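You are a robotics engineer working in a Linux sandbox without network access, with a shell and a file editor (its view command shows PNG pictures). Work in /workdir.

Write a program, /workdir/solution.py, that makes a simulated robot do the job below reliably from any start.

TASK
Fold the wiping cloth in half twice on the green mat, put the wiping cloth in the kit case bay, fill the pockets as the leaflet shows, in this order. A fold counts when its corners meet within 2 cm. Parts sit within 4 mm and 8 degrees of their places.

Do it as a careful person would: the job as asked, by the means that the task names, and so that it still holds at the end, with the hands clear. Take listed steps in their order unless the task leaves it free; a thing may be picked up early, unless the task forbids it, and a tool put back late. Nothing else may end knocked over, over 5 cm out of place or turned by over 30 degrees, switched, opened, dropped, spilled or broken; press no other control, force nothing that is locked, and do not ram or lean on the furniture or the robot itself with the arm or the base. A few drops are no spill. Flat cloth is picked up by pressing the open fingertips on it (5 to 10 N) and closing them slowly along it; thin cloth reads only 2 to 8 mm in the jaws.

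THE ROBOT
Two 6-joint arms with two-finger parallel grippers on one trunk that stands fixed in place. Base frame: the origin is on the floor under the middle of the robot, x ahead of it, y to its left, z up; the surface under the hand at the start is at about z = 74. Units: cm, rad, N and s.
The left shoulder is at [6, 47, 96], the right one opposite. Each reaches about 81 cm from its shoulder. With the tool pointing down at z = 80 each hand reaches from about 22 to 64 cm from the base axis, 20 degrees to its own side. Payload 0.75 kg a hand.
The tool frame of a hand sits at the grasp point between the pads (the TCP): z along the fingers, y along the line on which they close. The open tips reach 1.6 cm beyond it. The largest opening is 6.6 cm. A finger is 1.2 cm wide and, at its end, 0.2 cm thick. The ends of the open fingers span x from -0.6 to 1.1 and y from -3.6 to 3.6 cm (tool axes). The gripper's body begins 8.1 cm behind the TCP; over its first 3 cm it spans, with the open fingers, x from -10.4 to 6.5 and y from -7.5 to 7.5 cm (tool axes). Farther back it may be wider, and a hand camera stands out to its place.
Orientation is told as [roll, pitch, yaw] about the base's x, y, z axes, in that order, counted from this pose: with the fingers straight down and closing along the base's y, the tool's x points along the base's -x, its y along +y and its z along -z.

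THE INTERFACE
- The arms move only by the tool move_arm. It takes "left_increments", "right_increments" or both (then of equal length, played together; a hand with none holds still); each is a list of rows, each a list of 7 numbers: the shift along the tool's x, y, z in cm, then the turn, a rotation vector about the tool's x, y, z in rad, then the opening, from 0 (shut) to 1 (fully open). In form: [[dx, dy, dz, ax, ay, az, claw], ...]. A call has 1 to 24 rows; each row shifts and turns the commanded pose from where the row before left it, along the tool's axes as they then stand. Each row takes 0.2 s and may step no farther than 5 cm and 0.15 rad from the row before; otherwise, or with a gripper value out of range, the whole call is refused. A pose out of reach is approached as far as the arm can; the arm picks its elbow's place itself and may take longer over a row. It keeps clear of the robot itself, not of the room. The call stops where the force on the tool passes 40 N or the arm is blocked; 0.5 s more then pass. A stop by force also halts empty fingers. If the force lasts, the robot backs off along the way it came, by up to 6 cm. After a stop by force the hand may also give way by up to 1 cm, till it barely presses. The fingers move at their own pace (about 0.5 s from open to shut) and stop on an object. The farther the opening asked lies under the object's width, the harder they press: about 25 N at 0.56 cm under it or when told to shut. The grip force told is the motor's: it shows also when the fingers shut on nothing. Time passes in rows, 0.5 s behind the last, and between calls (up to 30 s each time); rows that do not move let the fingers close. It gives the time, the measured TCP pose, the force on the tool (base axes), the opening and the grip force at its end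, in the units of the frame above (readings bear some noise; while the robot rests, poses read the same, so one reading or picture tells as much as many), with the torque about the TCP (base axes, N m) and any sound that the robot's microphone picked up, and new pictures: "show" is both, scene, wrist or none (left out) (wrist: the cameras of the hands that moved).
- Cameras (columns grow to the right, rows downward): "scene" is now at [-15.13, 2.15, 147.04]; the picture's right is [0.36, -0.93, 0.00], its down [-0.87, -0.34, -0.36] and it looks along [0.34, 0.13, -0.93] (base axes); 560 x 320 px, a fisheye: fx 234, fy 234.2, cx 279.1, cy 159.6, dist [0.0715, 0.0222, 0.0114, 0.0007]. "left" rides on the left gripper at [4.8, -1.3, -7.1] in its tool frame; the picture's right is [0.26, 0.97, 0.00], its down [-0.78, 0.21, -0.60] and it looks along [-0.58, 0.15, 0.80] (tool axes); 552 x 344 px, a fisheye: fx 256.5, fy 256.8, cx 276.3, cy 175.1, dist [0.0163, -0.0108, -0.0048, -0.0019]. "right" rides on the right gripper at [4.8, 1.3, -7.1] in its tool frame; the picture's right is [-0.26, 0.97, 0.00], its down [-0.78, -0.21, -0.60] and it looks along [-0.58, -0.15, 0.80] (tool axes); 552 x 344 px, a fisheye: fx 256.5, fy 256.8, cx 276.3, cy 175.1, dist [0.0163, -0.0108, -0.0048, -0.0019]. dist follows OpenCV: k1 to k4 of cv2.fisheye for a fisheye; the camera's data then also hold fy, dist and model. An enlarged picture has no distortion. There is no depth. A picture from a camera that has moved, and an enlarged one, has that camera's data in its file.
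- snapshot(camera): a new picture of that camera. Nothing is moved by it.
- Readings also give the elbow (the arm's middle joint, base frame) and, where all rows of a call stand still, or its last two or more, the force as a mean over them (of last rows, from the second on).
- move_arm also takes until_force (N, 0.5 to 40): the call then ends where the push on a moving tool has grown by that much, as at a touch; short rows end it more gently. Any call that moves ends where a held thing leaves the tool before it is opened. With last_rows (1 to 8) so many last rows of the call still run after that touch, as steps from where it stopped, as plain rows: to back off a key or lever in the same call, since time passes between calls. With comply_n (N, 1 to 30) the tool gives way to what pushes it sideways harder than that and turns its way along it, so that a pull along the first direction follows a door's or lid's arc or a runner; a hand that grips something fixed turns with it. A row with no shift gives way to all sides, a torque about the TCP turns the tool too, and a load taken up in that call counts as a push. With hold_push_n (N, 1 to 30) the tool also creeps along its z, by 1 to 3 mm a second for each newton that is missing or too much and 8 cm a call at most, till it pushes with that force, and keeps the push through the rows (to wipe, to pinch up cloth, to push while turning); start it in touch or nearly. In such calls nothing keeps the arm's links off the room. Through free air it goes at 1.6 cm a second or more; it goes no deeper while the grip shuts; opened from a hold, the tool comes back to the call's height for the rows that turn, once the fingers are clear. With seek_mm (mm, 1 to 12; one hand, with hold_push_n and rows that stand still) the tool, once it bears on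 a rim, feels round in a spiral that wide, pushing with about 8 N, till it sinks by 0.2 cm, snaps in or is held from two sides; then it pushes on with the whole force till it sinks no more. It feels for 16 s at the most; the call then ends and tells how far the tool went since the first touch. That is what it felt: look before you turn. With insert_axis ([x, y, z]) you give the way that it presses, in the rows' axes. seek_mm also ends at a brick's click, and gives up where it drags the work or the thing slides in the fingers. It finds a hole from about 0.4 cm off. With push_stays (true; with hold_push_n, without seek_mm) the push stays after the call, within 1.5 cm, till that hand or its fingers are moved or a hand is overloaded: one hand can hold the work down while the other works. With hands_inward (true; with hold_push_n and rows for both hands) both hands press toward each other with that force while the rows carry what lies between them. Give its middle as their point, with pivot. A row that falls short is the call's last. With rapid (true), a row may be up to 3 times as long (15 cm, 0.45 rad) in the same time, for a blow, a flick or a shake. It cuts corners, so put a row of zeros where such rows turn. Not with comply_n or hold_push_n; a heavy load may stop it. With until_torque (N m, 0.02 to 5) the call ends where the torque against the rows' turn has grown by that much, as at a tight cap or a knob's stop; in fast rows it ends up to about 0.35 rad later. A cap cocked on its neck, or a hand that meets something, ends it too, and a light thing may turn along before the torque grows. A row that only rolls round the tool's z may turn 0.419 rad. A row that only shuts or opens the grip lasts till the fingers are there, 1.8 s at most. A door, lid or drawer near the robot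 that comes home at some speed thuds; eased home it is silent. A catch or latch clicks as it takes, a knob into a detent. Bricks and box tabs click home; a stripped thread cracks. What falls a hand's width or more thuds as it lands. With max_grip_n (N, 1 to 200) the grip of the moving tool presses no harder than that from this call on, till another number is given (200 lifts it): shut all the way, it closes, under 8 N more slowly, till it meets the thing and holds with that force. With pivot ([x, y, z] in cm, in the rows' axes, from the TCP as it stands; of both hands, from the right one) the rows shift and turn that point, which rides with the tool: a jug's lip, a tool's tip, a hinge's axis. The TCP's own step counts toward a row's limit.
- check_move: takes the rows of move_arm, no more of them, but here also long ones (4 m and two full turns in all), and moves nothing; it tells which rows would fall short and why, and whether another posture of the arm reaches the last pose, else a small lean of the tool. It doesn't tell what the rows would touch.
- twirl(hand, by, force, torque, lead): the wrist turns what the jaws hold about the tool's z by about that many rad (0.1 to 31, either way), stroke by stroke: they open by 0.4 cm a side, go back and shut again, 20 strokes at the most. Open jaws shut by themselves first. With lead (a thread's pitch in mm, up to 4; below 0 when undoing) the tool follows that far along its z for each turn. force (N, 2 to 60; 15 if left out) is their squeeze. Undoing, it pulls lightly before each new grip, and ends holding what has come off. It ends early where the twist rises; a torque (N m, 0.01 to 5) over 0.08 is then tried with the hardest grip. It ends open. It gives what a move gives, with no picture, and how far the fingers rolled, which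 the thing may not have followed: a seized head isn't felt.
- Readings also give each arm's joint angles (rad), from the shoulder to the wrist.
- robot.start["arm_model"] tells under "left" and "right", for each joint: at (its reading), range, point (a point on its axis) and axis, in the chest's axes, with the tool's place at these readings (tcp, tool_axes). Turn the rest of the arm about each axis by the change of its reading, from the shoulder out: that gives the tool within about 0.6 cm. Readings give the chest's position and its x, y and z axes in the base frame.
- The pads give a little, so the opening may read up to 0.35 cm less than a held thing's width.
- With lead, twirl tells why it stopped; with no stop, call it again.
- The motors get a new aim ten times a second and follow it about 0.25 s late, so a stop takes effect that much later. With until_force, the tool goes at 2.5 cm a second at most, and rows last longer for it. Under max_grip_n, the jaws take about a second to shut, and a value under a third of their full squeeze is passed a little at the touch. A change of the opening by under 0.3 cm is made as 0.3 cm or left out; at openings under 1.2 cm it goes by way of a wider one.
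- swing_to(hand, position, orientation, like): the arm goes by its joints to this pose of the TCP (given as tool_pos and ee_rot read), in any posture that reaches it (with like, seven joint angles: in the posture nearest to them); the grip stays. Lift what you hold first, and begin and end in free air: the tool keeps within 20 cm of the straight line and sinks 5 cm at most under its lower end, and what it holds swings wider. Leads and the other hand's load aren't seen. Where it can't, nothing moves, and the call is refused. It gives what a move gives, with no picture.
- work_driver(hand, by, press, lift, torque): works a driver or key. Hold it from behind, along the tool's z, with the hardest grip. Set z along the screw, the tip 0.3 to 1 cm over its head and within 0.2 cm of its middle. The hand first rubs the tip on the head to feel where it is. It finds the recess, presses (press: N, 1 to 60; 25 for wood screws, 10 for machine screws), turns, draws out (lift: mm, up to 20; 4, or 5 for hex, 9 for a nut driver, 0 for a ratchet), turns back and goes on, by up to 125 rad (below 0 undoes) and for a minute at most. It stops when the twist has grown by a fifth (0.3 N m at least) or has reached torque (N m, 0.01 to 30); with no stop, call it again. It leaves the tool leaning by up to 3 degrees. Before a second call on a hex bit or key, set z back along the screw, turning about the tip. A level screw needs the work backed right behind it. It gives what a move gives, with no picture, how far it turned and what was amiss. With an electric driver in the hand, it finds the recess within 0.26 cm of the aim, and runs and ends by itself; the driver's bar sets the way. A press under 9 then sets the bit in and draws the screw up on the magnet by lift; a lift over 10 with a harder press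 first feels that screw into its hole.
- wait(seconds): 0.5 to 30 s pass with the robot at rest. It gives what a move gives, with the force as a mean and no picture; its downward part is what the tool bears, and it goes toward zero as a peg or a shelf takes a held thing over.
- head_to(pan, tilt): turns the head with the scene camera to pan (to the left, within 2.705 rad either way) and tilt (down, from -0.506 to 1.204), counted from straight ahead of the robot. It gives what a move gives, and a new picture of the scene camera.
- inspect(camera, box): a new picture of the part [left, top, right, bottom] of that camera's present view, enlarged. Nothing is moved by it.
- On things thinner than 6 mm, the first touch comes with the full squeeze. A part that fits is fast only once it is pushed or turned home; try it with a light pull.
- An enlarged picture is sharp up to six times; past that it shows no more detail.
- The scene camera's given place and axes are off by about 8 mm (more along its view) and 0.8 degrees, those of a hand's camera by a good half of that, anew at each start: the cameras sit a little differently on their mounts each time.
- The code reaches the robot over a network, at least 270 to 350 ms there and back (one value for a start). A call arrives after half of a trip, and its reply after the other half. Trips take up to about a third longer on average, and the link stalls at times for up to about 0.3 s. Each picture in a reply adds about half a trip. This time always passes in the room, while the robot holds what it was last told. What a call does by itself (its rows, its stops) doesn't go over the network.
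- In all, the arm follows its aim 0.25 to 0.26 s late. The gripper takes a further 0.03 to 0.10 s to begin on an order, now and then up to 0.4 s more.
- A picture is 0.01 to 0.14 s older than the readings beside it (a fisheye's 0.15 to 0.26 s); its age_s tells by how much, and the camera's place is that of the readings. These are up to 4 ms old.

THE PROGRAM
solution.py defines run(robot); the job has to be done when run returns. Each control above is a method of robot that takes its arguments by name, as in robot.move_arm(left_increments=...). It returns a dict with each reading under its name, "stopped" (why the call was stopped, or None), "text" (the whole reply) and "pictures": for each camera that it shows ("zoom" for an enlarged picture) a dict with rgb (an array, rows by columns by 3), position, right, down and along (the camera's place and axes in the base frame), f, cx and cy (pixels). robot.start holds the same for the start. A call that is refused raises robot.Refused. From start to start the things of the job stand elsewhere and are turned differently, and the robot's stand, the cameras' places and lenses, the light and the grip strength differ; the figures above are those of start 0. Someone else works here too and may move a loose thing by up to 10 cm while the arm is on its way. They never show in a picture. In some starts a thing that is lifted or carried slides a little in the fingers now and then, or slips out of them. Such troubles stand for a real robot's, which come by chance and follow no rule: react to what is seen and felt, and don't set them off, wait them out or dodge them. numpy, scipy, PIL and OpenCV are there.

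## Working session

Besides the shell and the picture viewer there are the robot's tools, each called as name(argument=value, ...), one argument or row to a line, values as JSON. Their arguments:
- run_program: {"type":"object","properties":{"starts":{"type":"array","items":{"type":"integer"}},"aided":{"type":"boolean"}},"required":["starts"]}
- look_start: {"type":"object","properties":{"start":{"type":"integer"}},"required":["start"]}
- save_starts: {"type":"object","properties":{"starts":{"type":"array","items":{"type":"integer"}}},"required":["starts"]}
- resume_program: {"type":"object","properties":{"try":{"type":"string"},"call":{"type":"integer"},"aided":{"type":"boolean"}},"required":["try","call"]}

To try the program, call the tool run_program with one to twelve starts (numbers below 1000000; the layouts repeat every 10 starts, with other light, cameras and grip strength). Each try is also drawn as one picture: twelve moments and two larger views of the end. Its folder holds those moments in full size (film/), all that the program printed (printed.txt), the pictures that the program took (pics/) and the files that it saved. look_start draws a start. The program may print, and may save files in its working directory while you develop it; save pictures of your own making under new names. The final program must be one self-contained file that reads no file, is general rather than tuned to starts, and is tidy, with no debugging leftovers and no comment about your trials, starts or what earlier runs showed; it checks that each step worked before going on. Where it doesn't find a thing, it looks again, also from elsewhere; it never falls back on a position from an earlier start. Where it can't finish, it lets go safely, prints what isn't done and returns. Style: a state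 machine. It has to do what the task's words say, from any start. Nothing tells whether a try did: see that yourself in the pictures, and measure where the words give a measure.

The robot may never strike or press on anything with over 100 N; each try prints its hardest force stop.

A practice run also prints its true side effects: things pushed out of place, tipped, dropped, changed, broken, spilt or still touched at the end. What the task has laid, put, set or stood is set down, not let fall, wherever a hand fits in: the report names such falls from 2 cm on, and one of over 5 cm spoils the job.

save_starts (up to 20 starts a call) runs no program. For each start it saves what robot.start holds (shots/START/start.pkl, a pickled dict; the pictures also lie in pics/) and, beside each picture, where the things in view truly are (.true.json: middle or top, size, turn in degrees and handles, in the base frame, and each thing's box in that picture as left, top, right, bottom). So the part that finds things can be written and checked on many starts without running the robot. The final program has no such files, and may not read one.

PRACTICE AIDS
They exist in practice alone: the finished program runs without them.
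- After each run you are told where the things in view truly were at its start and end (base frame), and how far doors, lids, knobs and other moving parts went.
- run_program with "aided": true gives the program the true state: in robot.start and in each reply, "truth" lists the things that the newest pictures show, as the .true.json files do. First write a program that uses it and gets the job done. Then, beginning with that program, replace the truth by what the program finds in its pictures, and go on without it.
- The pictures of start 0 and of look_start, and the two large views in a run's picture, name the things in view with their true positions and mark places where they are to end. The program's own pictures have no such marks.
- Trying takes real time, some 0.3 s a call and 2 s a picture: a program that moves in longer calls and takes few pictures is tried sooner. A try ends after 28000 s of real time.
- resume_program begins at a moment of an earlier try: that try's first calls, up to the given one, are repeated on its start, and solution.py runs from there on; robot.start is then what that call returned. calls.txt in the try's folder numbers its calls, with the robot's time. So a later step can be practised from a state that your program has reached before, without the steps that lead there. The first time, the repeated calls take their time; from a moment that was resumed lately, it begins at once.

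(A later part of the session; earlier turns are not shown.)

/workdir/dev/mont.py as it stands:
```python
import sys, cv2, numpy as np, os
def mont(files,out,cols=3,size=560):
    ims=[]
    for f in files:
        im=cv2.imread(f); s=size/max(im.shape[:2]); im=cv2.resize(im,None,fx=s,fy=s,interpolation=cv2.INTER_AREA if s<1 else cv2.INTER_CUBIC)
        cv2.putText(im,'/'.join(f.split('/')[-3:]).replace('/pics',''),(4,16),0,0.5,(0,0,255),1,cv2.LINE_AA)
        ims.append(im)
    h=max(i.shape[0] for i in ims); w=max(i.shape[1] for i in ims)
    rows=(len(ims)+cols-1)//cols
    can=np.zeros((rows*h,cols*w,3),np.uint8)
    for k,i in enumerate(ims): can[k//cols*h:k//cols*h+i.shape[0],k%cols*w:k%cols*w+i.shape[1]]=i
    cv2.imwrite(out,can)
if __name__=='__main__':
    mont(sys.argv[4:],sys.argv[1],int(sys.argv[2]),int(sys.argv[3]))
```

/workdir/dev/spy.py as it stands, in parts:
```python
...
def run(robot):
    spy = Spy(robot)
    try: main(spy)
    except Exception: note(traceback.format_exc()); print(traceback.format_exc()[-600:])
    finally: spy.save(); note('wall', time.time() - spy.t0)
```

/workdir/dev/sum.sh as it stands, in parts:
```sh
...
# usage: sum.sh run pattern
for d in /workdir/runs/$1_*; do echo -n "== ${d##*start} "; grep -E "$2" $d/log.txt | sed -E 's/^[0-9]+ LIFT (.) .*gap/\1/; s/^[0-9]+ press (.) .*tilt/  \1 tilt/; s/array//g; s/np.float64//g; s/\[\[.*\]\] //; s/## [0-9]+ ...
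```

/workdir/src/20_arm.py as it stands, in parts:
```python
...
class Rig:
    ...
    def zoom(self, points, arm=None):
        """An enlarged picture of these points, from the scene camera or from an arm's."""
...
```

run_program(
  starts=[800,814,825,837,904,915,923,931],
  aided=true,
)

```text
start 800: the program ran to its end; ended at 187 s after 91 calls; force stops 0; side effects: none; picture: runs/015_start800/film.png
truly, at the start (base frame, cm): wiping cloth middle [48.6, 9.9, 74.1], its own corners [[30.6, 25.4, 74.1], [33.3, -6.9, 74.1], [65.5, -4.9, 74.1], [62.9, 27.3, 74.1]], 100% lying open; green mat top [48.5, 10.0, 74.0], turned -90.0 degrees; kit case bay top [52.5, -25.7, 74.4], turned 86.0 degrees; kit case middle [46.6, -25.3, 76.0], turned 86.0 degrees; air duster can middle [72.6, 31.2, 78.8], turned -16.0 degrees; swab tube middle [32.3, 37.9, 78.2], turned -21.0 degrees; solvent bottle middle [58.7, 54.8, 78.2], turned -72.0 degrees; grease stick middle [49.1, 57.6, 77.7], turned 135.0 degrees; wipes box middle [37.7, 56.0, 76.9], turned -66.0 degrees; ferrule cleaner middle [59.5, 42.1, 78.0], turned 2.0 degrees; eye loupe middle [31.7, 58.3, 76.5], turned 137.0 degrees; dust cap pot middle [51.2, 33.6, 76.5], turned 147.0 degrees
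truly, at the end (base frame, cm): wiping cloth middle [33.8, 3.2, 74.7], its own corners [[37.8, -0.3, 74.5], [27.2, -5.0, 74.1], [26.6, -5.8, 74.3], [27.3, -2.6, 75.5]], 27% lying open; green mat top [48.5, 10.0, 74.0], turned -90.0 degrees; kit case bay top [52.5, -25.7, 74.4], turned 86.0 degrees; kit case middle [46.6, -25.3, 76.0], turned 86.0 degrees; air duster can middle [72.6, 31.2, 78.8], turned -16.0 degrees; swab tube middle [32.3, 37.9, 78.2], turned -21.0 degrees; solvent bottle middle [58.7, 54.8, 78.2], turned -72.0 degrees; grease stick middle [49.1, 57.6, 77.7], turned 135.0 degrees; wipes box middle [37.7, 56.0, 76.9], turned -66.0 degrees; ferrule cleaner middle [59.5, 42.1, 78.0], turned 2.0 degrees; eye loupe middle [31.7, 58.3, 76.5], turned 137.0 degrees; dust cap pot middle [51.2, 33.6, 76.5], turned 147.0 degrees; black coax plug middle [42.7, -46.6, 74.7], turned 86.0 degrees; black coax jumper middle [34.1, -49.0, 74.3]; black coax plug middle [42.7, -51.4, 74.7], turned 85.0 degrees; yellow coax plug middle [50.3, -46.6, 74.7], turned -93.0 degrees

start 814: the program ran to its end; ended at 142 s after 81 calls; force stops 0; side effects: none; picture: runs/015_start814/film.png
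truly, at the start (base frame, cm): wiping cloth middle [47.5, 5.6, 74.1], its own corners [[28.6, 19.7, 74.1], [33.4, -12.2, 74.1], [65.4, -8.0, 74.4], [60.6, 23.9, 74.1]], 100% lying open; green mat top [43.5, 5.0, 74.0], turned -90.0 degrees; kit case bay top [45.4, -33.8, 74.4], turned 98.0 degrees; kit case middle [39.5, -34.6, 76.0], turned 98.0 degrees; air duster can middle [30.9, 41.7, 78.8], turned 116.0 degrees; swab tube middle [68.8, 23.4, 78.2], turned -51.0 degrees; solvent bottle middle [59.4, 37.6, 78.2], turned 132.0 degrees; grease stick middle [23.5, 36.2, 77.7], turned 58.0 degrees; wipes box middle [29.0, 33.7, 76.9], turned -107.0 degrees; ferrule cleaner middle [35.6, 28.7, 78.0], turned -95.0 degrees; eye loupe middle [44.8, 30.7, 76.5], turned 34.0 degrees; dust cap pot middle [52.9, 41.4, 76.5], turned 78.0 degrees; leaflet middle [73.6, -22.4, 87.3], turned -92.0 degrees
truly, at the end (base frame, cm): wiping cloth middle [42.3, 6.1, 74.2], its own corners [[61.2, 5.6, 74.1], [29.7, -1.4, 74.1], [25.6, -3.9, 74.1], [57.8, -3.1, 74.1]], 61% lying open; green mat top [43.5, 5.0, 74.0], turned -90.0 degrees; kit case bay top [45.4, -33.8, 74.4], turned 98.0 degrees; kit case middle [39.5, -34.6, 76.0], turned 98.0 degrees; air duster can middle [30.9, 41.7, 78.8], turned 116.0 degrees; swab tube middle [68.8, 23.4, 78.2], turned -51.0 degrees; solvent bottle middle [59.4, 37.6, 78.2], turned 132.0 degrees; grease stick middle [23.5, 36.2, 77.7], turned 58.0 degrees; wipes box middle [29.0, 33.7, 76.9], turned -107.0 degrees; ferrule cleaner middle [35.6, 28.7, 78.0], turned -95.0 degrees; eye loupe middle [44.8, 30.7, 76.5], turned 34.0 degrees; dust cap pot middle [52.9, 41.4, 76.5], turned 78.0 degrees; leaflet middle [73.1, -22.5, 87.3],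 turned -91.0 degrees

start 825: the program ran to its end; ended at 162 s after 80 calls; force stops 0; side effects: kit cloth is still touched; picture: runs/015_start825/film.png
truly, at the start (base frame, cm): wiping cloth middle [51.0, 3.8, 74.1], its own corners [[34.1, 20.3, 74.1], [34.7, -12.0, 74.1], [67.0, -12.1, 74.1], [66.5, 20.2, 74.1]], 100% lying open; green mat top [48.5, 0.0, 74.0], turned -90.0 degrees; kit case bay top [45.5, -30.7, 74.4], turned -175.0 degrees; kit case middle [46.0, -36.6, 76.0], turned -175.0 degrees; air duster can middle [63.5, 35.5, 78.8], turned 47.0 degrees; swab tube middle [46.2, 27.2, 78.2], turned -122.0 degrees; solvent bottle middle [68.9, 28.1, 78.2], turned 156.0 degrees; grease stick middle [70.5, 36.6, 77.7], turned -84.0 degrees; wipes box middle [50.7, 36.4, 76.9], turned 174.0 degrees; ferrule cleaner middle [32.8, 40.3, 78.0], turned -67.0 degrees; eye loupe middle [73.7, 21.3, 76.5], turned -116.0 degrees; dust cap pot middle [35.2, 29.7, 76.5], turned 148.0 degrees
truly, at the end (base frame, cm): wiping cloth middle [43.3, 7.9, 74.2], its own corners [[54.2, -5.3, 74.1], [26.7, 9.0, 74.1], [25.5, 6.8, 74.1], [54.1, -5.2, 74.3]], 53% lying open; green mat top [48.5, 0.0, 74.0], turned -90.0 degrees; kit case bay top [45.5, -30.7, 74.4], turned -175.0 degrees; kit case middle [46.0, -36.6, 76.0], turned -175.0 degrees; air duster can middle [63.5, 35.5, 78.8], turned 47.0 degrees; swab tube middle [46.2, 27.2, 78.2], turned -122.0 degrees; solvent bottle middle [68.9, 28.1, 78.2], turned 156.0 degrees; grease stick middle [70.5, 36.6, 77.7], turned -84.0 degrees; wipes box middle [50.7, 36.4, 76.9], turned 174.0 degrees; ferrule cleaner middle [32.8, 40.3, 78.0], turned -67.0 degrees; eye loupe middle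 [73.7, 21.3, 76.5], turned -116.0 degrees; dust cap pot middle [35.2, 29.7, 76.5], turned 148.0 degrees; leaflet middle [80.3, -11.3, 87.3], turned -92.0 degrees

start 837: the program ran to its end; ended at 157 s after 80 calls; force stops 0; side effects: none; picture: runs/015_start837/film.png
truly, at the start (base frame, cm): wiping cloth middle [43.6, 4.9, 74.1], its own corners [[25.6, 20.3, 74.1], [28.3, -11.9, 74.1], [60.5, -9.9, 74.1], [57.9, 22.3, 74.1]], 100% lying open; green mat top [43.5, 5.0, 74.0], turned -90.0 degrees; kit case bay top [32.6, -28.9, 74.4], turned -83.0 degrees; kit case middle [38.4, -28.1, 76.0], turned -83.0 degrees; air duster can middle [67.7, 31.7, 78.8], turned 178.0 degrees; swab tube middle [55.0, 39.2, 78.2], turned 94.0 degrees; solvent bottle middle [62.0, 41.6, 78.2], turned -97.0 degrees; grease stick middle [45.6, 43.5, 77.7], turned -135.0 degrees; wipes box middle [23.9, 32.2, 76.9], turned 119.0 degrees; ferrule cleaner middle [22.7, 38.9, 78.0], turned 66.0 degrees; eye loupe middle [36.2, 40.8, 76.5], turned 111.0 degrees; dust cap pot middle [40.4, 29.4, 76.5], turned 153.0 degrees; leaflet middle [71.1, -24.4, 87.3], turned -90.0 degrees
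truly, at the end (base frame, cm): wiping cloth middle [46.9, 5.6, 74.2], its own corners [[65.0, 2.4, 74.1], [33.7, -4.9, 74.1], [33.4, -5.9, 74.3], [63.8, 1.2, 74.2]], 54% lying open; green mat top [43.5, 5.0, 74.0], turned -90.0 degrees; kit case bay top [32.6, -28.9, 74.4], turned -83.0 degrees; kit case middle [38.4, -28.1, 76.0], turned -83.0 degrees; air duster can middle [67.7, 31.7, 78.8], turned 178.0 degrees; swab tube middle [55.0, 39.2, 78.2], turned 94.0 degrees; solvent bottle middle [62.0, 41.6, 78.2], turned -97.0 degrees; grease stick middle [45.6, 43.5, 77.7], turned -135.0 degrees; wipes box middle [23.9, 32.2, 76.9], turned 119.0 degrees; ferrule cleaner middle [22.7, 38.9, 78.0], turned 66.0 degrees; eye loupe middle [36.2, 40.8, 76.5], turned 111.0 degrees; dust cap pot middle [40.4, 29.4, 76.5], turned 153.0 degrees; leaflet middle [71.1, -24.4, 87.3], turned -90.0 degrees

start 904: the program ran to its end; ended at 157 s after 82 calls; force stops 0; side effects: none; picture: runs/015_start904/film.png
truly, at the start (base frame, cm): wiping cloth middle [47.5, 5.6, 74.1], its own corners [[28.6, 19.7, 74.1], [33.4, -12.2, 74.1], [65.4, -8.0, 74.4], [60.6, 23.9, 74.1]], 100% lying open; green mat top [43.5, 5.0, 74.0], turned -90.0 degrees; kit case bay top [45.4, -33.8, 74.4], turned 98.0 degrees; kit case middle [39.5, -34.6, 76.0], turned 98.0 degrees; air duster can middle [30.9, 41.7, 78.8], turned 116.0 degrees; swab tube middle [68.8, 23.4, 78.2], turned -51.0 degrees; solvent bottle middle [59.4, 37.6, 78.2], turned 132.0 degrees; grease stick middle [23.5, 36.2, 77.7], turned 58.0 degrees; wipes box middle [29.0, 33.7, 76.9], turned -107.0 degrees; ferrule cleaner middle [35.6, 28.7, 78.0], turned -95.0 degrees; eye loupe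 middle [44.8, 30.7, 76.5], turned 34.0 degrees; dust cap pot middle [52.9, 41.4, 76.5], turned 78.0 degrees; leaflet middle [73.6, -22.4, 87.3], turned -92.0 degrees
truly, at the end (base frame, cm): wiping cloth middle [45.4, 6.1, 74.3], its own corners [[63.6, 3.9, 74.1], [32.3, -3.4, 74.1], [32.0, -5.8, 74.1], [61.9, 0.9, 74.1]], 55% lying open; green mat top [43.5, 5.0, 74.0], turned -90.0 degrees; kit case bay top [45.4, -33.8, 74.4], turned 98.0 degrees; kit case middle [39.5, -34.6, 76.0], turned 98.0 degrees; air duster can middle [30.9, 41.7, 78.8], turned 116.0 degrees; swab tube middle [68.8, 23.4, 78.2], turned -51.0 degrees; solvent bottle middle [59.4, 37.6, 78.2], turned 132.0 degrees; grease stick middle [23.5, 36.2, 77.7], turned 58.0 degrees; wipes box middle [29.0, 33.7, 76.9], turned -107.0 degrees; ferrule cleaner middle [35.6, 28.7, 78.0], turned -95.0 degrees; eye loupe middle [44.8, 30.7, 76.5], turned 34.0 degrees; dust cap pot middle [52.9, 41.4, 76.5], turned 78.0 degrees; leaflet middle [73.1, -22.5, 87.3], turned -91.0 degrees

start 915: the program ran to its end; ended at 154 s after 82 calls; force stops 0; side effects: none; picture: runs/015_start915/film.png
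truly, at the start (base frame, cm): wiping cloth middle [51.0, 3.8, 74.1], its own corners [[34.1, 20.3, 74.1], [34.7, -12.0, 74.1], [67.0, -12.1, 74.1], [66.5, 20.2, 74.1]], 100% lying open; green mat top [48.5, 0.0, 74.0], turned -90.0 degrees; kit case bay top [45.5, -30.7, 74.4], turned -175.0 degrees; kit case middle [46.0, -36.6, 76.0], turned -175.0 degrees; air duster can middle [63.5, 35.5, 78.8], turned 47.0 degrees; swab tube middle [46.2, 27.2, 78.2], turned -122.0 degrees; solvent bottle middle [68.9, 28.1, 78.2], turned 156.0 degrees; grease stick middle [70.5, 36.6, 77.7], turned -84.0 degrees; wipes box middle [50.7, 36.4, 76.9], turned 174.0 degrees; ferrule cleaner middle [32.8, 40.3, 78.0], turned -67.0 degrees; eye loupe middle [73.7, 21.3, 76.5], turned -116.0 degrees; dust cap pot middle [35.2, 29.7, 76.5], turned 148.0 degrees; leaflet middle [80.3, -11.3, 87.3], turned -92.0 degrees
truly, at the end (base frame, cm): wiping cloth middle [45.8, 6.8, 74.3], its own corners [[63.9, 4.8, 74.1], [32.3, -1.7, 74.1], [32.1, -5.5, 74.1], [62.2, 0.7, 74.1]], 57% lying open; green mat top [48.5, 0.0, 74.0], turned -90.0 degrees; kit case bay top [45.5, -30.7, 74.4], turned -175.0 degrees; kit case middle [46.0, -36.6, 76.0], turned -175.0 degrees; air duster can middle [63.5, 35.5, 78.8], turned 47.0 degrees; swab tube middle [46.2, 27.2, 78.2], turned -122.0 degrees; solvent bottle middle [68.9, 28.1, 78.2], turned 156.0 degrees; grease stick middle [70.5, 36.6, 77.7], turned -84.0 degrees; wipes box middle [50.7, 36.4, 76.9], turned 174.0 degrees; ferrule cleaner middle [32.8, 40.3, 78.0], turned -67.0 degrees; eye loupe middle [73.7, 21.3, 76.5], turned -116.0 degrees; dust cap pot middle [35.2, 29.7, 76.5], turned 148.0 degrees; leaflet middle [80.3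, -11.3, 87.3], turned -92.0 degrees

start 923: the program ran to its end; ended at 176 s after 90 calls; force stops 0; side effects: none; picture: runs/015_start923/film.png
truly, at the start (base frame, cm): wiping cloth middle [39.8, 6.1, 74.1], its own corners [[24.3, 23.9, 74.1], [22.4, -8.4, 74.1], [54.5, -10.9, 74.1], [56.5, 21.3, 74.1]], 100% lying open; green mat top [43.5, 5.0, 74.0], turned -90.0 degrees; kit case bay top [40.2, -36.2, 74.4], turned -89.0 degrees; kit case middle [46.1, -36.2, 76.0], turned -89.0 degrees; air duster can middle [51.9, 37.9, 78.8], turned -20.0 degrees; swab tube middle [30.0, 34.2, 78.2], turned 108.0 degrees; solvent bottle middle [65.4, 30.3, 78.2], turned 106.0 degrees; grease stick middle [59.5, 32.1, 77.7], turned -95.0 degrees; wipes box middle [35.9, 50.6, 76.9], turned -119.0 degrees; ferrule cleaner middle [23.8, 36.1, 78.0], turned 35.0 degrees; eye loupe middle [42.4, 40.3, 76.5], turned 45.0 degrees; dust cap pot middle [68.0, 43.3, 76.5], turned 7.0 degrees
truly, at the end (base frame, cm): wiping cloth middle [32.0, 3.6, 74.6], its own corners [[25.9, -2.1, 75.2], [24.1, -3.7, 74.1], [23.1, -4.2, 74.2], [25.4, -2.3, 75.5]], 29% lying open; green mat top [43.5, 5.0, 74.0], turned -90.0 degrees; kit case bay top [40.2, -36.2, 74.4], turned -89.0 degrees; kit case middle [46.1, -36.2, 76.0], turned -89.0 degrees; air duster can middle [51.9, 37.9, 78.8], turned -20.0 degrees; swab tube middle [30.0, 34.2, 78.2], turned 108.0 degrees; solvent bottle middle [65.4, 30.3, 78.2], turned 106.0 degrees; grease stick middle [59.5, 32.1, 77.7], turned -95.0 degrees; wipes box middle [35.9, 50.6, 76.9], turned -119.0 degrees; ferrule cleaner middle [23.8, 36.1, 78.0], turned 35.0 degrees; eye loupe middle [42.4, 40.3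, 76.5], turned 45.0 degrees; dust cap pot middle [68.0, 43.3, 76.5], turned 7.0 degrees; black coax plug middle [37.7, -51.6, 74.7], turned 86.0 degrees; yellow coax plug middle [45.3, -51.6, 74.7], turned -93.0 degrees; black coax jumper middle [29.1, -54.0, 74.3]; black coax plug middle [37.7, -56.4, 74.7], turned 85.0 degrees

start 931: the program ran to its end; ended at 184 s after 90 calls; force stops 0; side effects: none; picture: runs/015_start931/film.png
truly, at the start (base frame, cm): wiping cloth middle [48.6, -0.1, 74.1], its own corners [[30.6, 15.3, 74.1], [33.2, -16.9, 74.1], [65.5, -14.9, 74.1], [62.9, 17.3, 74.1]], 100% lying open; green mat top [48.5, 0.0, 74.0], turned -90.0 degrees; kit case bay top [41.4, -34.6, 74.4], turned -110.0 degrees; kit case middle [46.9, -36.6, 76.0], turned -110.0 degrees; air duster can middle [58.2, 45.7, 78.8], turned 67.0 degrees; swab tube middle [27.6, 26.1, 78.2], turned 11.0 degrees; solvent bottle middle [38.5, 38.1, 78.2], turned -166.0 degrees; grease stick middle [49.1, 36.4, 77.7], turned -159.0 degrees; wipes box middle [48.0, 29.0, 76.9], turned 17.0 degrees; ferrule cleaner middle [68.4, 27.1, 78.0], turned -70.0 degrees; eye loupe middle [55.3, 38.1, 76.5], turned -148.0 degrees; dust cap pot middle [63.0, 27.1, 76.5], turned -57.0 degrees
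truly, at the end (base frame, cm): wiping cloth middle [31.7, 1.8, 74.6], its own corners [[27.2, -1.6, 74.5], [23.9, -5.1, 74.1], [23.2, -5.4, 74.2], [25.3, -3.9, 75.6]], 28% lying open; green mat top [48.5, 0.0, 74.0], turned -90.0 degrees; kit case bay top [41.4, -34.6, 74.4], turned -110.0 degrees; kit case middle [46.9, -36.6, 76.0], turned -110.0 degrees; swab tube middle [27.6, 26.1, 78.2], turned 11.0 degrees; solvent bottle middle [38.5, 38.1, 78.2], turned -166.0 degrees; grease stick middle [49.1, 36.4, 77.7], turned -159.0 degrees; wipes box middle [48.0, 29.0, 76.9], turned 17.0 degrees; ferrule cleaner middle [68.4, 27.1, 78.0], turned -70.0 degrees; eye loupe middle [55.3, 38.1, 76.5], turned -148.0 degrees; dust cap pot middle [63.0, 27.1, 76.5], turned -57.0 degrees; black coax plug middle [42.7, -56.6, 74.7], turned 86.0 degrees; black coax jumper middle [34.1, -59.0, 74.3]; yellow coax plug middle [50.3, -56.6, 74.7], turned -93.0 degrees; black coax plug middle [42.7, -61.4, 74.7], turned 85.0 degrees; yellow coax plug middle [50.3, -61.4, 74.7], turned -91.0 degrees
```

```bash
cd /workdir; for d in runs/015_*; do echo "== $d"; grep -E "VAR|## .*(fold2|bay|laid2)|!!|LIFT|depth|MISS|DRAG|Error" $d/log.txt | sed -E 's/^[0-9]+ LIFT (.) .*gap/   LIFT \1/; s/array//g; s/np.float64//g; s/ +/ /g' | cut -c1-150; done
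```

```text
== runs/015_start800
VAR 6 0 3
 LIFT l 0.27 6.7
 LIFT r 0.27 5.4
MISS1 [ 0.7 -0.4] [0.6 0.8]
 DRAG want [0.6 0.8] did [0.38 0.54]
MISS1 [ 0.7 -0.3] [0.5 0.7]
 DRAG want [0.5 0.7] did [0.31 0.51]
MISS1 [ 0.7 -0.3] [0.6 0.7]
 DRAG want [0.6 0.7] did [0.4 0.57]
MISS1 [ 0.7 -0.3] [0.6 0.7]
 DRAG want [0.6 0.7] did [0.38 0.58]
MISS1 [ 0.7 -0.4] [0.6 0.7]
 depth [2.52 2.36]
 LIFT l 0.46 5.6
 LIFT r 0.19 32.9
## 87 laid2 [[37.7, -0.3, 74.6], [27.2, -5.1, 74.1], [26.6, -5.8, 74.2], [30.6, -2.0, 75.3]] 0.27 77.6 [ 0.9 4.8 5.6 7.3 11.6 12.4]
## 91 fold2 [[37.8, -0.3, 74.5], [27.2, -5.0, 74.1], [26.6, -5.8, 74.3], [27.3, -2.6, 75.5]] 0.27 77.2 [ 1. 2.8 3.5 10.8 11.6 12.5]
MISS2 [[9.4, 4.0], [-1.2, -0.8], [-1.8, -1.5], [-1.1, 1.6]]
== runs/015_start814
VAR 9 0 3
 LIFT l 0.19 32.8
 LIFT r 0.19 33.1
MISS1 [4.3 8.5] [4.3 2.1]
 !! 40 move_arm None ['right hand out of reach, approached as far as the arm can: row 2 (row 2: joint 4, 6 at its end (1 is at the shoulder); short by
 !! 43 move_arm None ['right hand out of reach, approached as far as the arm can: row 7 (row 7: joint 2, 4, 6 at its end (1 is at the shoulder); short
 DRAG want [4.3 8.5] did [0.74 0.85]
 !! 45 move_arm None ['right hand out of reach, approached as far as the arm can: row 5 (row 5: joint 4, 6 at its end (1 is at the shoulder); short by
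MISS1 [3.7 8.7] [4.1 2.4]
 !! 49 move_arm None ['right hand out of reach, approached as far as the arm can: row 3 (row 3: joint 2, 4, 6 at its end (1 is at the shoulder); short
 !! 51 move_arm None ['right hand out of reach, approached as far as the arm can: row 1 (row 1: joint 2, 4, 6 at its end (1 is at the shoulder); short
 DRAG want [3.7 8.7] did [-0. 0.]
 !! 53 move_arm None ["right hand out of reach, approached as far as the arm can: row 4 (row 4: the arm can't take that pose from this posture; short 
MISS1 [3.7 8.7] [4.1 2.4]
 !! 55 move_arm None ["right hand out of reach, approached as far as the arm can: row 1 (row 1: the arm can't take that pose from this posture; short 
 !! 57 move_arm None ['right hand out of reach, approached as far as the arm can: row 5 (row 5: joint 2, 4, 6 at its end (1 is at the shoulder); short
 !! 59 move_arm None ['right hand out of reach, approached as far as the arm can: row 1 (row 1: joint 2, 4, 6 at its end (1 is at the shoulder); short
 DRAG want [3.7 8.7] did [-0. 0.01]
 !! 61 move_arm None ["right hand out of reach, approached as far as the arm can: row 4 (row 4: the arm can't take that pose from this posture; short 
MISS1 [3.5 8.7] [4.1 2.5]
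 !! 64 move_arm None ['right hand out of reach, approached as far as the arm can: row 4 (row 4: joint 2, 4, 6 at its end (1 is at the shoulder); short
 !! 65 move_arm None ['right hand out of reach, approached as far as the arm can: row 2 (row 2: joint 2, 4, 6 at its end (1 is at the shoulder); short
 !! 67 move_arm None ['right hand out of reach, approached as far as the arm can: row 1 (row 1: joint 2, 4, 6 at its end (1 is at the shoulder); short
 DRAG want [3.5 8.7] did [-0.01 0. ]
 !! 69 move_arm None ["right hand out of reach, approached as far as the arm can: row 4 (row 4: the arm can't take that pose from this posture; short 
MISS1 [3.4 8.7] [4.1 2.5]
 !! 74 move_arm None ["right hand out of reach, approached as far as the arm can: row 1 (row 1: the arm can't take that pose from this posture; short 
 !! 75 move_arm None ['right hand out of reach, approached as far as the arm can: row 8 (row 8: joint 2 at its end (1 is at the shoulder); short by 1.
 !! 76 move_arm None ['right hand out of reach, approached as far as the arm can: row 1 (row 1: joint 2 at its end (1 is at the shoulder); short by 0.
 !! 77 move_arm None ['right hand out of reach, approached as far as the arm can: row 1 (row 1: joint 2 at its end (1 is at the shoulder); short by 0.
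 !! 78 move_arm None ['right hand out of reach, approached as far as the arm can: row 1 (row 1: joint 2 at its end (1 is at the shoulder); short by 0.
 !! 79 move_arm None ['right hand out of reach, approached as far as the arm can: row 2 (row 2: joint 2 at its end (1 is at the shoulder); short by 0.
 !! 80 move_arm None ['right hand out of reach, approached as far as the arm can: row 2 (row 2: joint 2 at its end (1 is at the shoulder); short by 0.
 depth [3.25 2.8 ]
 !! 81 move_arm None ['right hand out of reach, approached as far as the arm can: row 1 (row 1: joint 2 at its end (1 is at the shoulder); short by 1.
 LIFT l 0.0 26.2
 LIFT r 0.0 25.9
== runs/015_start825
VAR 6 1 3
 LIFT l 0.29 4.3
 LIFT r 0.22 33.2
MISS1 [ 0.3 -0.1] [0.3 2.4]
 DRAG want [0.3 2.4] did [0.44 2.19]
MISS1 [0.3 0. ] [0.6 2.5]
 DRAG want [0.6 2.5] did [0.9 2.49]
MISS1 [0.2 0. ] [0.8 2.4]
 DRAG want [0.8 2.4] did [0.89 2.49]
MISS1 [ 0.3 -0.1] [1. 2.3]
 DRAG want [1. 2.3] did [1.02 2.51]
MISS1 [ 0.2 -0.2] [1.3 2.1]
 !! 75 move_arm None ['left hand out of reach, approached as far as the arm can: row 1 (row 1: joint 2 at its end (1 is at the shoulder); short by 1.0
 !! 76 move_arm None ['left hand out of reach, approached as far as the arm can: row 3 (row 3: joint 2 at its end (1 is at the shoulder); short by 0.6
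 !! 77 move_arm None ['left hand out of reach, approached as far as the arm can: row 5 (row 5: joint 2 at its end (1 is at the shoulder); short by 0.5
 !! 78 move_arm None ['left hand out of reach, approached as far as the arm can: row 2 (row 2: joint 2 at its end (1 is at the shoulder); short by 0.0
 depth [3.77 5.05]
 LIFT l 0.0 25.0
 LIFT r 0.0 23.3
== runs/015_start837
VAR 9 1 3
 LIFT l 0.24 23.1
 LIFT r 0.25 23.1
MISS1 [1.4 1.1] [1.4 0.5]
 DRAG want [1.4 1.1] did [1.18 1.17]
MISS1 [1.4 1.1] [1.3 0.5]
 DRAG want [1.4 1.1] did [1.33 1.25]
MISS1 [1.3 1.2] [1.3 0.6]
 DRAG want [1.3 1.2] did [1.38 1.34]
MISS1 [1.3 1.3] [1.2 0.7]
 !! 63 move_arm None ['right hand out of reach, approached as far as the arm can: row 11 (row 11: joint 4 at its end (1 is at the shoulder); short by 
 !! 64 move_arm None ['right hand out of reach, approached as far as the arm can: row 4 (row 4: joint 4 at its end (1 is at the shoulder); short by 1.
 !! 65 move_arm None ['right hand out of reach, approached as far as the arm can: row 8 (row 8: joint 4 at its end (1 is at the shoulder); short by 0.
 DRAG want [1.3 1.3] did [1.23 1.2 ]
 !! 68 move_arm None ['right hand out of reach, approached as far as the arm can: row 4 (row 4: joint 4 at its end (1 is at the shoulder); short by 2.
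MISS1 [1.2 1.2] [0.3 1. ]
 !! 74 move_arm None ['right hand out of reach, approached as far as the arm can: row 11 (row 11: joint 2 at its end (1 is at the shoulder); short by 
 !! 75 move_arm None ['right hand out of reach, approached as far as the arm can: row 1 (row 1: joint 2 at its end (1 is at the shoulder); short by 3.
 !! 76 move_arm None ['right hand out of reach, approached as far as the arm can: row 2 (row 2: joint 2 at its end (1 is at the shoulder); short by 0.
 !! 77 move_arm None ['right hand out of reach, approached as far as the arm can: row 2 (row 2: joint 2 at its end (1 is at the shoulder); short by 0.
 !! 78 move_arm None ['right hand out of reach, approached as far as the arm can: row 2 (row 2: joint 2 at its end (1 is at the shoulder); short by 0.
 depth [6.46 4.31]
 LIFT l 0.0 16.6
 LIFT r 0.0 18.3
== runs/015_start904
VAR 6 0 6
 LIFT l 0.22 24.1
 LIFT r 0.22 23.8
MISS1 [2.5 2.9] [2.3 1.4]
 DRAG want [2.5 2.9] did [2.54 3.15]
MISS1 [2.1 3.2] [2. 1.9]
 !! 47 move_arm None ["right hand out of reach, approached as far as the arm can: row 8 (row 8: the arm can't take that pose from this posture; short 
 !! 48 move_arm None ["right hand out of reach, approached as far as the arm can: row 1 (row 1: the arm can't take that pose from this posture; short 
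 !! 52 move_arm None ['right hand out of reach, approached as far as the arm can: row 1 (row 1: joint 2, 4, 6 at its end (1 is at the shoulder); short
 DRAG want [2.1 3.2] did [-0. 0.]
 !! 54 move_arm None ["right hand out of reach, approached as far as the arm can: row 4 (row 4: the arm can't take that pose from this posture; short 
MISS1 [1.9 3. ] [-0.1 2.5]
 !! 58 move_arm None ['right hand out of reach, approached as far as the arm can: row 5 (row 5: joint 2, 4, 6 at its end (1 is at the shoulder); short
 !! 60 move_arm None ['right hand out of reach, approached as far as the arm can: row 1 (row 1: joint 2, 4, 6 at its end (1 is at the shoulder); short
 DRAG want [1.9 3. ] did [-0. 0.01]
 !! 62 move_arm None ["right hand out of reach, approached as far as the arm can: row 4 (row 4: the arm can't take that pose from this posture; short 
MISS1 [1.8 3. ] [0.2 2.4]
 !! 66 move_arm None ['right hand out of reach, approached as far as the arm can: row 2 (row 2: joint 2, 4, 6 at its end (1 is at the shoulder); short
 !! 68 move_arm None ['right hand out of reach, approached as far as the arm can: row 1 (row 1: joint 2, 4, 6 at its end (1 is at the shoulder); short
 DRAG want [1.8 3. ] did [0. 0.]
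 !! 70 move_arm None ["right hand out of reach, approached as far as the arm can: row 4 (row 4: the arm can't take that pose from this posture; short 
MISS1 [1.7 3. ] [0.3 2.4]
 !! 75 move_arm None ['right hand out of reach, approached as far as the arm can: row 8 (row 8: joint 2 at its end (1 is at the shoulder); short by 1.
 !! 76 move_arm None ['right hand out of reach, approached as far as the arm can: row 1 (row 1: joint 2 at its end (1 is at the shoulder); short by 2.
 !! 77 move_arm None ['right hand out of reach, approached as far as the arm can: row 2 (row 2: joint 2 at its end (1 is at the shoulder); short by 0.
 !! 78 move_arm None ['right hand out of reach, approached as far as the arm can: row 2 (row 2: joint 2 at its end (1 is at the shoulder); short by 0.
 !! 79 move_arm None ['right hand out of reach, approached as far as the arm can: row 1 (row 1: joint 2 at its end (1 is at the shoulder); short by 0.
 !! 80 move_arm None ['right hand out of reach, approached as far as the arm can: row 4 (row 4: joint 2 at its end (1 is at the shoulder); short by 0.
 !! 81 move_arm None ['right hand out of reach, approached as far as the arm can: row 2 (row 2: joint 2 at its end (1 is at the shoulder); short by 0.
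 depth [4.28 3.06]
 !! 82 move_arm None ['right hand out of reach, approached as far as the arm can: row 1 (row 1: joint 2 at its end (1 is at the shoulder); short by 1.
 LIFT l 0.0 19.2
 LIFT r 0.0 18.9
== runs/015_start915
VAR 9 0 6
 LIFT l 0.23 25.6
 LIFT r 0.23 26.1
MISS1 [2.6 3.8] [2.6 2.8]
 !! 39 move_arm None ["right hand out of reach, approached as far as the arm can: row 12 (row 12: the arm can't take that pose from this posture; shor
 !! 43 move_arm None ['right hand out of reach, approached as far as the arm can: row 13 (row 13: joint 2 at its end (1 is at the shoulder); short by 
 DRAG want [2.6 3.8] did [2.65 3.99]
MISS1 [1.8 4.1] [1.9 3.2]
 !! 47 move_arm None ["right hand out of reach, approached as far as the arm can: row 9 (row 9: the arm can't take that pose from this posture; short 
 !! 48 move_arm None ["right hand out of reach, approached as far as the arm can: row 1 (row 1: the arm can't take that pose from this posture; short 
 !! 50 move_arm None ['right hand out of reach, approached as far as the arm can: row 15 (row 15: joint 2, 4, 6 at its end (1 is at the shoulder); sho
 !! 52 move_arm None ['right hand out of reach, approached as far as the arm can: row 2 (row 2: joint 2, 4, 6 at its end (1 is at the shoulder); short
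 DRAG want [1.8 4.1] did [0.13 0.18]
 !! 54 move_arm None ["right hand out of reach, approached as far as the arm can: row 4 (row 4: the arm can't take that pose from this posture; short 
MISS1 [1.7 4. ] [0.2 3.9]
 !! 57 move_arm None ['right hand out of reach, approached as far as the arm can: row 4 (row 4: joint 2, 4, 6 at its end (1 is at the shoulder); short
 !! 58 move_arm None ['right hand out of reach, approached as far as the arm can: row 2 (row 2: joint 2, 4, 6 at its end (1 is at the shoulder); short
 !! 60 move_arm None ['right hand out of reach, approached as far as the arm can: row 1 (row 1: joint 2, 4, 6 at its end (1 is at the shoulder); short
 DRAG want [1.7 4. ] did [0.01 0.01]
 !! 62 move_arm None ["right hand out of reach, approached as far as the arm can: row 4 (row 4: the arm can't take that pose from this posture; short 
MISS1 [1.7 4. ] [0.3 3.8]
 !! 64 move_arm None ["right hand out of reach, approached as far as the arm can: row 1 (row 1: the arm can't take that pose from this posture; short 
 !! 65 move_arm None ['right hand out of reach, approached as far as the arm can: row 9 (row 9: joint 2, 4, 6 at its end (1 is at the shoulder); short
 !! 66 move_arm None ['right hand out of reach, approached as far as the arm can: row 4 (row 4: joint 2, 4, 6 at its end (1 is at the shoulder); short
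 !! 68 move_arm None ['right hand out of reach, approached as far as the arm can: row 1 (row 1: joint 2, 4, 6 at its end (1 is at the shoulder); short
 DRAG want [1.7 4. ] did [0.01 0.04]
 !! 70 move_arm None ["right hand out of reach, approached as far as the arm can: row 4 (row 4: the arm can't take that pose from this posture; short 
MISS1 [1.7 4.1] [0.2 3.8]
 !! 75 move_arm None ['right hand out of reach, approached as far as the arm can: row 8 (row 8: joint 2 at its end (1 is at the shoulder); short by 1.
 !! 76 move_arm None ['right hand out of reach, approached as far as the arm can: row 1 (row 1: joint 2 at its end (1 is at the shoulder); short by 2.
 !! 77 move_arm None ['right hand out of reach, approached as far as the arm can: row 2 (row 2: joint 2 at its end (1 is at the shoulder); short by 0.
 !! 78 move_arm None ['right hand out of reach, approached as far as the arm can: row 2 (row 2: joint 2 at its end (1 is at the shoulder); short by 0.
 !! 79 move_arm None ['right hand out of reach, approached as far as the arm can: row 1 (row 1: joint 2 at its end (1 is at the shoulder); short by 0.
 !! 80 move_arm None ['right hand out of reach, approached as far as the arm can: row 4 (row 4: joint 2 at its end (1 is at the shoulder); short by 0.
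 !! 81 move_arm None ['right hand out of reach, approached as far as the arm can: row 2 (row 2: joint 2 at its end (1 is at the shoulder); short by 0.
 depth [4.41 3.16]
 !! 82 move_arm None ['right hand out of reach, approached as far as the arm can: row 1 (row 1: joint 2 at its end (1 is at the shoulder); short by 1.
 LIFT l 0.0 20.2
 LIFT r 0.0 18.2
== runs/015_start923
VAR 6 1 6
 LIFT l 0.29 4.9
 LIFT r 0.24 26.1
MISS1 [0.9 0.1] [0.9 0.5]
 DRAG want [0.9 0.5] did [0.76 0.66]
MISS1 [0.9 0.2] [0.9 0.4]
 DRAG want [0.9 0.4] did [0.78 0.45]
MISS1 [0.9 0.2] [1. 0.4]
 DRAG want [1. 0.4] did [0.68 0.53]
MISS1 [0.9 0.1] [0.9 0.5]
 DRAG want [0.9 0.5] did [0.66 0.5 ]
MISS1 [0.9 0.1] [1. 0.4]
 depth [2.71 2.94]
 LIFT l 1.21 25.4
 LIFT r 0.24 25.9
## 86 laid2 [[29.8, -0.4, 75.4], [25.5, -3.8, 74.1], [24.5, -4.3, 74.2], [30.1, -1.0, 76.2]] 0.28 77.7 [1. 1.1 5.6 5.8 6.7 6.8]
## 90 fold2 [[25.9, -2.1, 75.2], [24.1, -3.7, 74.1], [23.1, -4.2, 74.2], [25.4, -2.3, 75.5]] 0.29 77.2 [0.6 1.1 2.4 2.6 3.3 3.6]
MISS2 [[-0.9, 0.6], [-2.7, -1.0], [-3.7, -1.5], [-1.4, 0.4]]
== runs/015_start931
VAR 9 1 6
 LIFT l 0.29 4.9
 LIFT r 0.29 4.4
MISS1 [ 0.7 -0.6] [0.7 0.4]
 DRAG want [ 0.7 -0.6] did [0.44 0.06]
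MISS1 [ 0.8 -0.6] [0.7 0.3]
 DRAG want [ 0.8 -0.6] did [ 0.59 -0.05]
MISS1 [ 0.8 -0.5] [0.7 0.3]
 DRAG want [ 0.8 -0.5] did [0.55 0.08]
MISS1 [ 0.8 -0.6] [0.7 0.4]
 DRAG want [ 0.8 -0.6] did [ 0.7 -0.08]
MISS1 [ 0.8 -0.5] [0.7 0.3]
 depth [2.72 2.7 ]
 LIFT l 0.34 4.8
 LIFT r 0.22 33.0
## 86 laid2 [[31.3, -2.3, 74.9], [27.9, -5.5, 74.1], [27.3, -5.8, 74.2], [31.6, -3.1, 75.2]] 0.26 77.3 [0.7 0.9 4.5 4.7 5.2 5.4]
## 90 fold2 [[27.2, -1.6, 74.5], [23.9, -5.1, 74.1], [23.2, -5.4, 74.2], [25.3, -3.9, 75.6]] 0.28 76.9 [0.8 2.4 2.9 3.2 4.8 5.5]
MISS2 [[-2.1, 3.6], [-5.4, 0.1], [-6.1, -0.2], [-3.9, 1.3]]
```

```bash
cd /workdir; python3 - <<'E'
import glob,subprocess
fs=[]
for n in (800,923,931):
    z=sorted(glob.glob('runs/015_start%d/pics/*zoom.png'%n))
    fs+=z[-4:]
subprocess.run(['python3','dev/mont.py','view/a.png','4','450']+fs)
E
```

```text
(no output)
```

View /workdir/view/a.png

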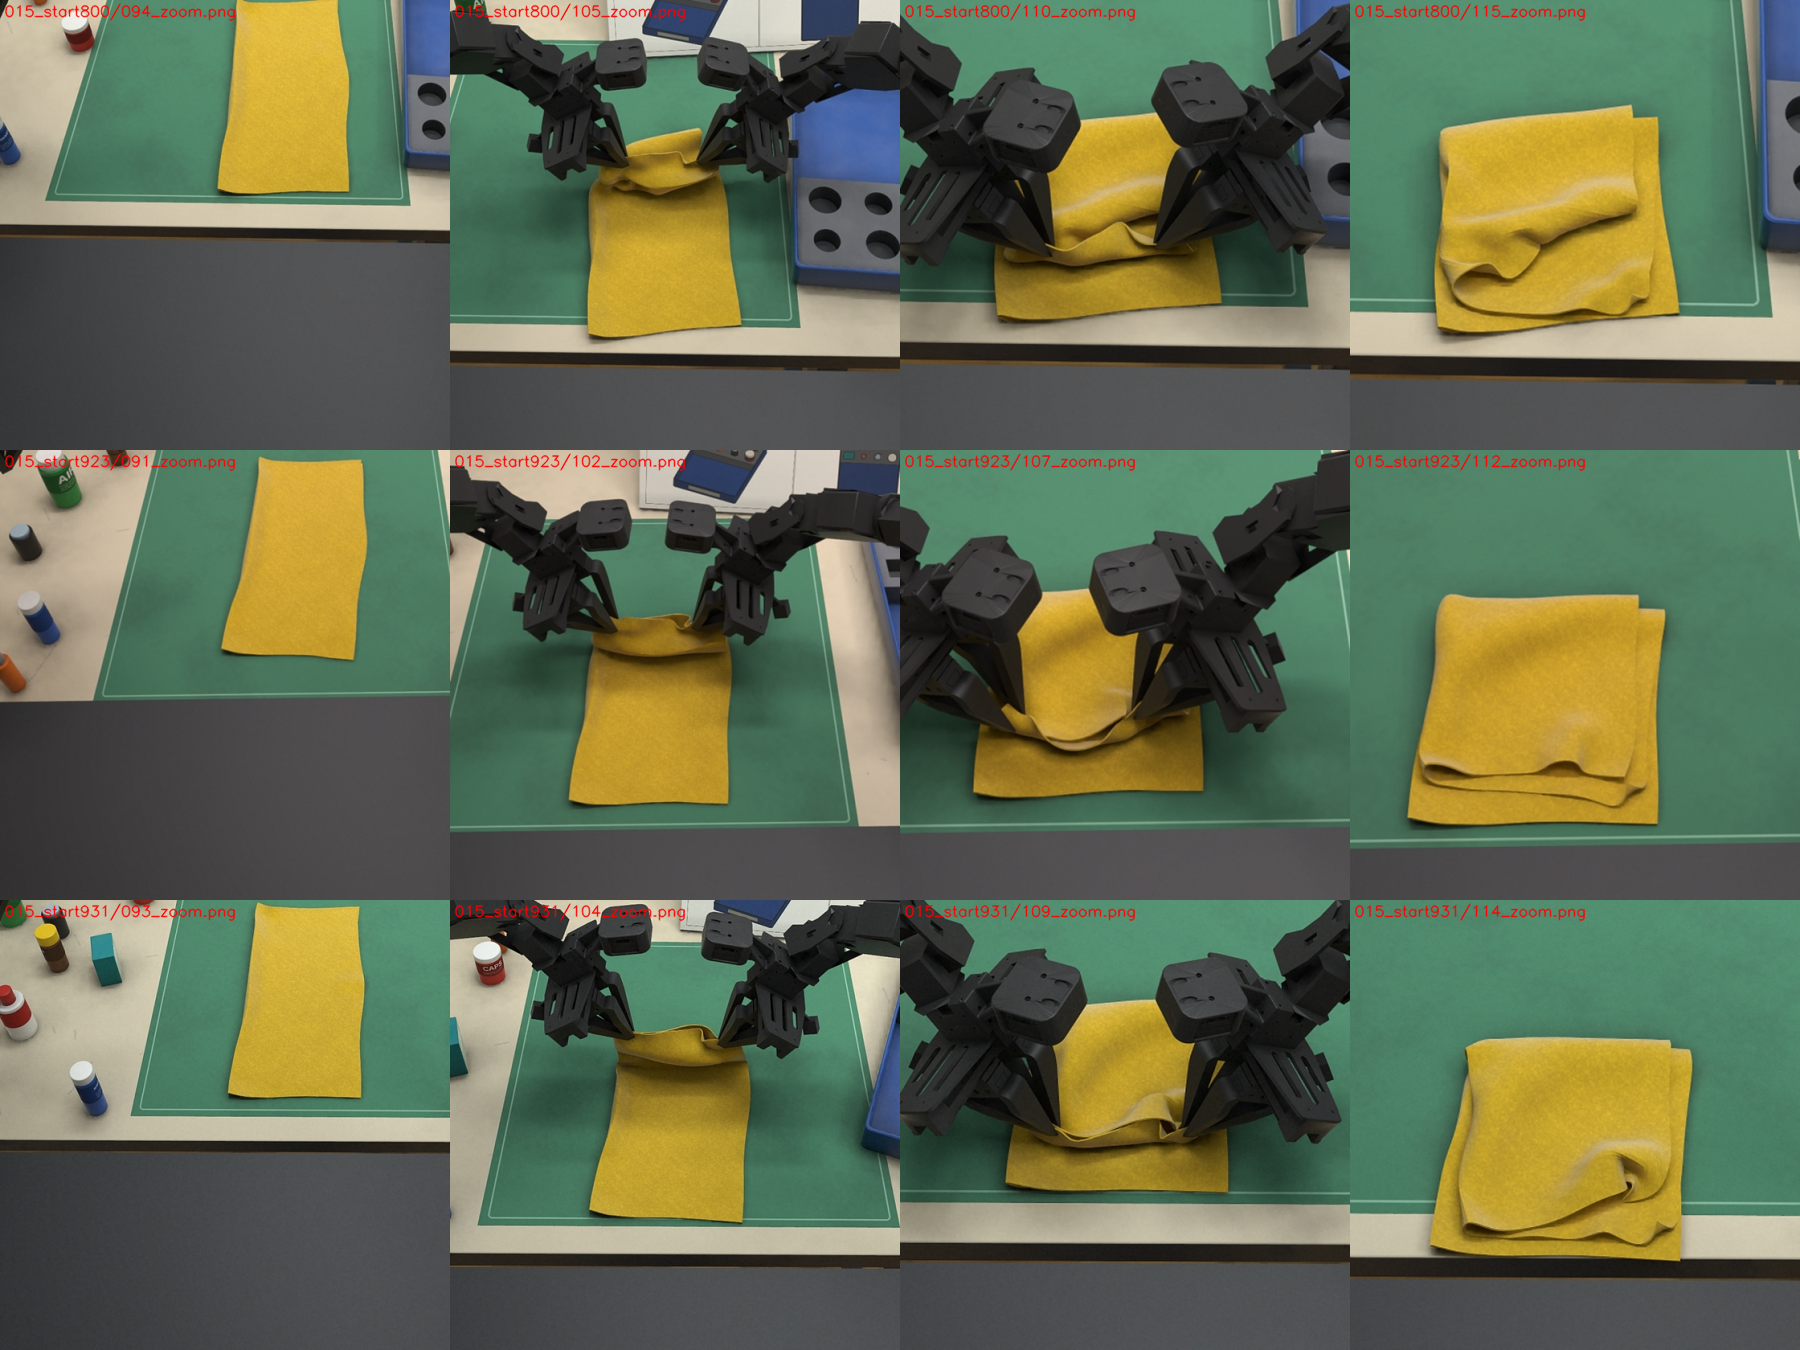

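```bash
cd /workdir; sed -n 1,30p dev/e10.py | cut -c1-220; for d in runs/013_*; do echo -n "${d##*start} "; grep -E "VAR |## .* (fold1|hang2|fold2)" $d/log.txt | sed -E 's/## [0-9]+ //; s/\]\] .*/]]/; s/, 7[0-9]\.[0-9]\]/]/g' | tr '\n' ' '; echo; done
```

```text
def corners(rig):
    rig.call('inspect',camera='scene',box=[150,60,400,300]); return np.array(TRUTH['wiping cloth']['own_corners'])
def pinch_trials(rig):
    L,R=rig.arms; rs=np.random.RandomState(NO)
    for k in range(6):
        C=corners(rig); Z=C.copy(); Z[:,2]=75.8
        ni={a:np.argmax(a.side*C[:,1]-C[:,0]) for a in rig.arms}; fi={a:np.argmax(a.side*C[:,1]+C[:,0]) for a in rig.arms}
        M={a:(Z[ni[a]]+Z[fi[a]])/2 for a in rig.arms}; u=unit(M[L]-M[R]); d=np.cross(u,UP)
        op,force,inset,mode=(4.3,6,2,0) if k==0 else (rs.choice([3.8,4.3,5.2]),rs.choice([3,6,10]),rs.choice([1.2,2,3]),rs.randint(2))
        P={a:flat(a,M[a]-u*a.side*inset-d*.15,heading(d)-1.571*a.side,.008) for a in M}
        rig.move({a:[Pose(at(g.p,81),g.R)] for a,g in P.items()},opening=op,max_grip_n=200)
        press(rig,P,op,float(force))
        if mode: ok=rig.grip(P,[0]*8,hold_push_n=float(force),max_grip_n=6)
        else: ok=rig.grip(P,list(np.linspace(op,1.3,int((op-1.3)/.6)+1)[1:])+[0,0,0],hold_push_n=float(force))
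        if not ok: rig.grip(P,[0]*4,hold_push_n=float(force))
        D=corners(rig)-C
        note('TRY',op,force,inset,mode,'side',np.array([norm(C[ni[a]]-C[fi[a]]) for a in M]).round(1),'in',np.array([[D[ni[a]]@d,-D[fi[a]]@d] for a in M]).ravel().round(1),'shear %.1f'%((D[ni[L]]+D[ni[R]]-D[fi[L]]-D[fi[R
        rig.grip(P,list(np.linspace(1.3,6.6,10))+[6.6],hold_push_n=3,max_grip_n=200)
        rise(rig,P,6,step=1.5)
def main(robot):
    rig=Rig(robot); mat=survey(rig); L,R=rig.arms; v=NO//10%10; alpha=1.0
    rig.move({a:[a.upright([34,33*a.side,98],-1.57*a.side)] for a in rig.arms})
    if NO>=900: return pinch_trials(rig)
    if not fold1(rig,mat,alpha): return
    C=cloth(rig,'fold1')
    l=C[np.argsort(C[:,0])]; e2,e1=l[:2].mean(0),l[2:].mean(0); d=unit(e1-e2); n=np.cross(d,UP); c=(e1+e2)/2+n*8.1
    lo,hi=scan(rig,c,n,-12,12,w=36); note('edges',lo,hi)
    out,fw=[(0.15,0),(.6,0),(0.15,.7),(.6,.6)][v%4]; note('VAR',out,fw)
    D=edge_pinch(rig,L,c+n*lo,n,heading(d),5.,7,.3)
    rig.move({L:[tipped(tip_of(L)+UP*.6,tilt(n,.5)@rz(heading(d))@TOOL_DOWN)]},step=1)
501 fold1 [[53.9, 16.5], [28.8, -3.0], [28.9, -3.5], [55.4, 14.5]] VAR 0.15 0 hang2 [[49.6, 5.3, 84.6], [51.5, 8.2, 84.1], [51.6, 7.6, 83.6], [48.4, 4.4, 83.7]] fold2 [[41.4, 5.8], [34.2, 6.6], [33.5, 11.3], [42.6, 6.8]] 
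513 fold1 [[51.5, 19.6], [25.0, 1.0], [24.9, -0.6], [51.0, 18.3]] VAR 0.6 0 hang2 [[56.3, 13.7, 88.5], [53.8, 11.2, 90.0], [51.7, 4.8, 85.6], [50.9, 12.7, 85.7]] fold2 [[43.9, 16.1], [30.7, 17.1], [39.9, 7.6], [44.9, 10.7]] 
522 fold1 [[52.7, 17.2], [27.9, -2.9], [28.0, -3.6], [53.6, 15.5]] VAR 0.15 0.7 hang2 [[55.6, 12.1, 89.1], [51.0, 8.4, 85.7], [53.3, 8.6, 85.9], [53.4, 10.3, 86.9]] fold2 [[43.1, 12.1], [40.1, 10.8], [41.7, 10.7], [43.2, 9.6]] 
537 fold1 [[51.2, 18.9], [24.5, 0.6], [24.8, -2.2], [50.4, 17.5]] VAR 0.6 0.6 hang2 [[48.4, 10.9, 86.6], [48.6, 10.6, 87.6], [48.3, 11.1, 85.5], [49.3, 9.9, 86.5]] fold2 [[46.8, 10.5], [40.7, 9.9], [44.1, 8.4], [46.5, 8.7]] 
546 fold1 [[50.2, 19.3], [24.0, 0.4], [24.5, -2.2], [50.4, 17.1]] VAR 0.15 0 hang2 [[46.7, 9.8, 87.4], [48.5, 9.9, 86.5], [43.9, 8.4, 83.5], [48.3, 9.4, 86.6]] fold2 [[44.4, 9.9], [37.9, 11.6], [43.8, 8.2], [43.1, 8.5]] 
559 fold1 [[55.3, 16.4], [29.4, -2.4], [28.7, -1.1], [55.4, 13.1]] VAR 0.6 0 hang2 [[52.6, 13.8, 87.0], [51.9, 12.0, 88.8], [52.6, 12.8, 89.3], [49.7, 6.8, 85.2]] fold2 [[46.7, 12.2], [35.9, 16.9], [38.8, 16.8], [43.4, 7.5]] 
560 fold1 [[56.3, 19.4], [28.4, 3.1], [27.9, 2.3], [56.1, 18.0]] VAR 0.15 0.7 hang2 [[48.4, 13.0, 87.3], [49.9, 12.1, 86.0], [48.4, 11.0, 83.8], [52.7, 11.7, 84.8]] fold2 [[44.7, 13.5], [41.0, 10.8], [44.3, 8.9], [45.5, 8.9]] 
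578 fold1 [[56.3, 16.4], [29.6, -1.3], [27.7, -2.9], [53.6, 15.8]] VAR 0.6 0.6 hang2 [[48.2, 12.4, 85.6], [49.6, 11.9, 90.2], [48.2, 12.6, 87.3], [47.9, 5.2, 86.3]] fold2 [[49.4, 13.8], [37.7, 11.9], [42.5, 12.4], [42.4, 7.6]] 
901 
904 
905 
915 
```

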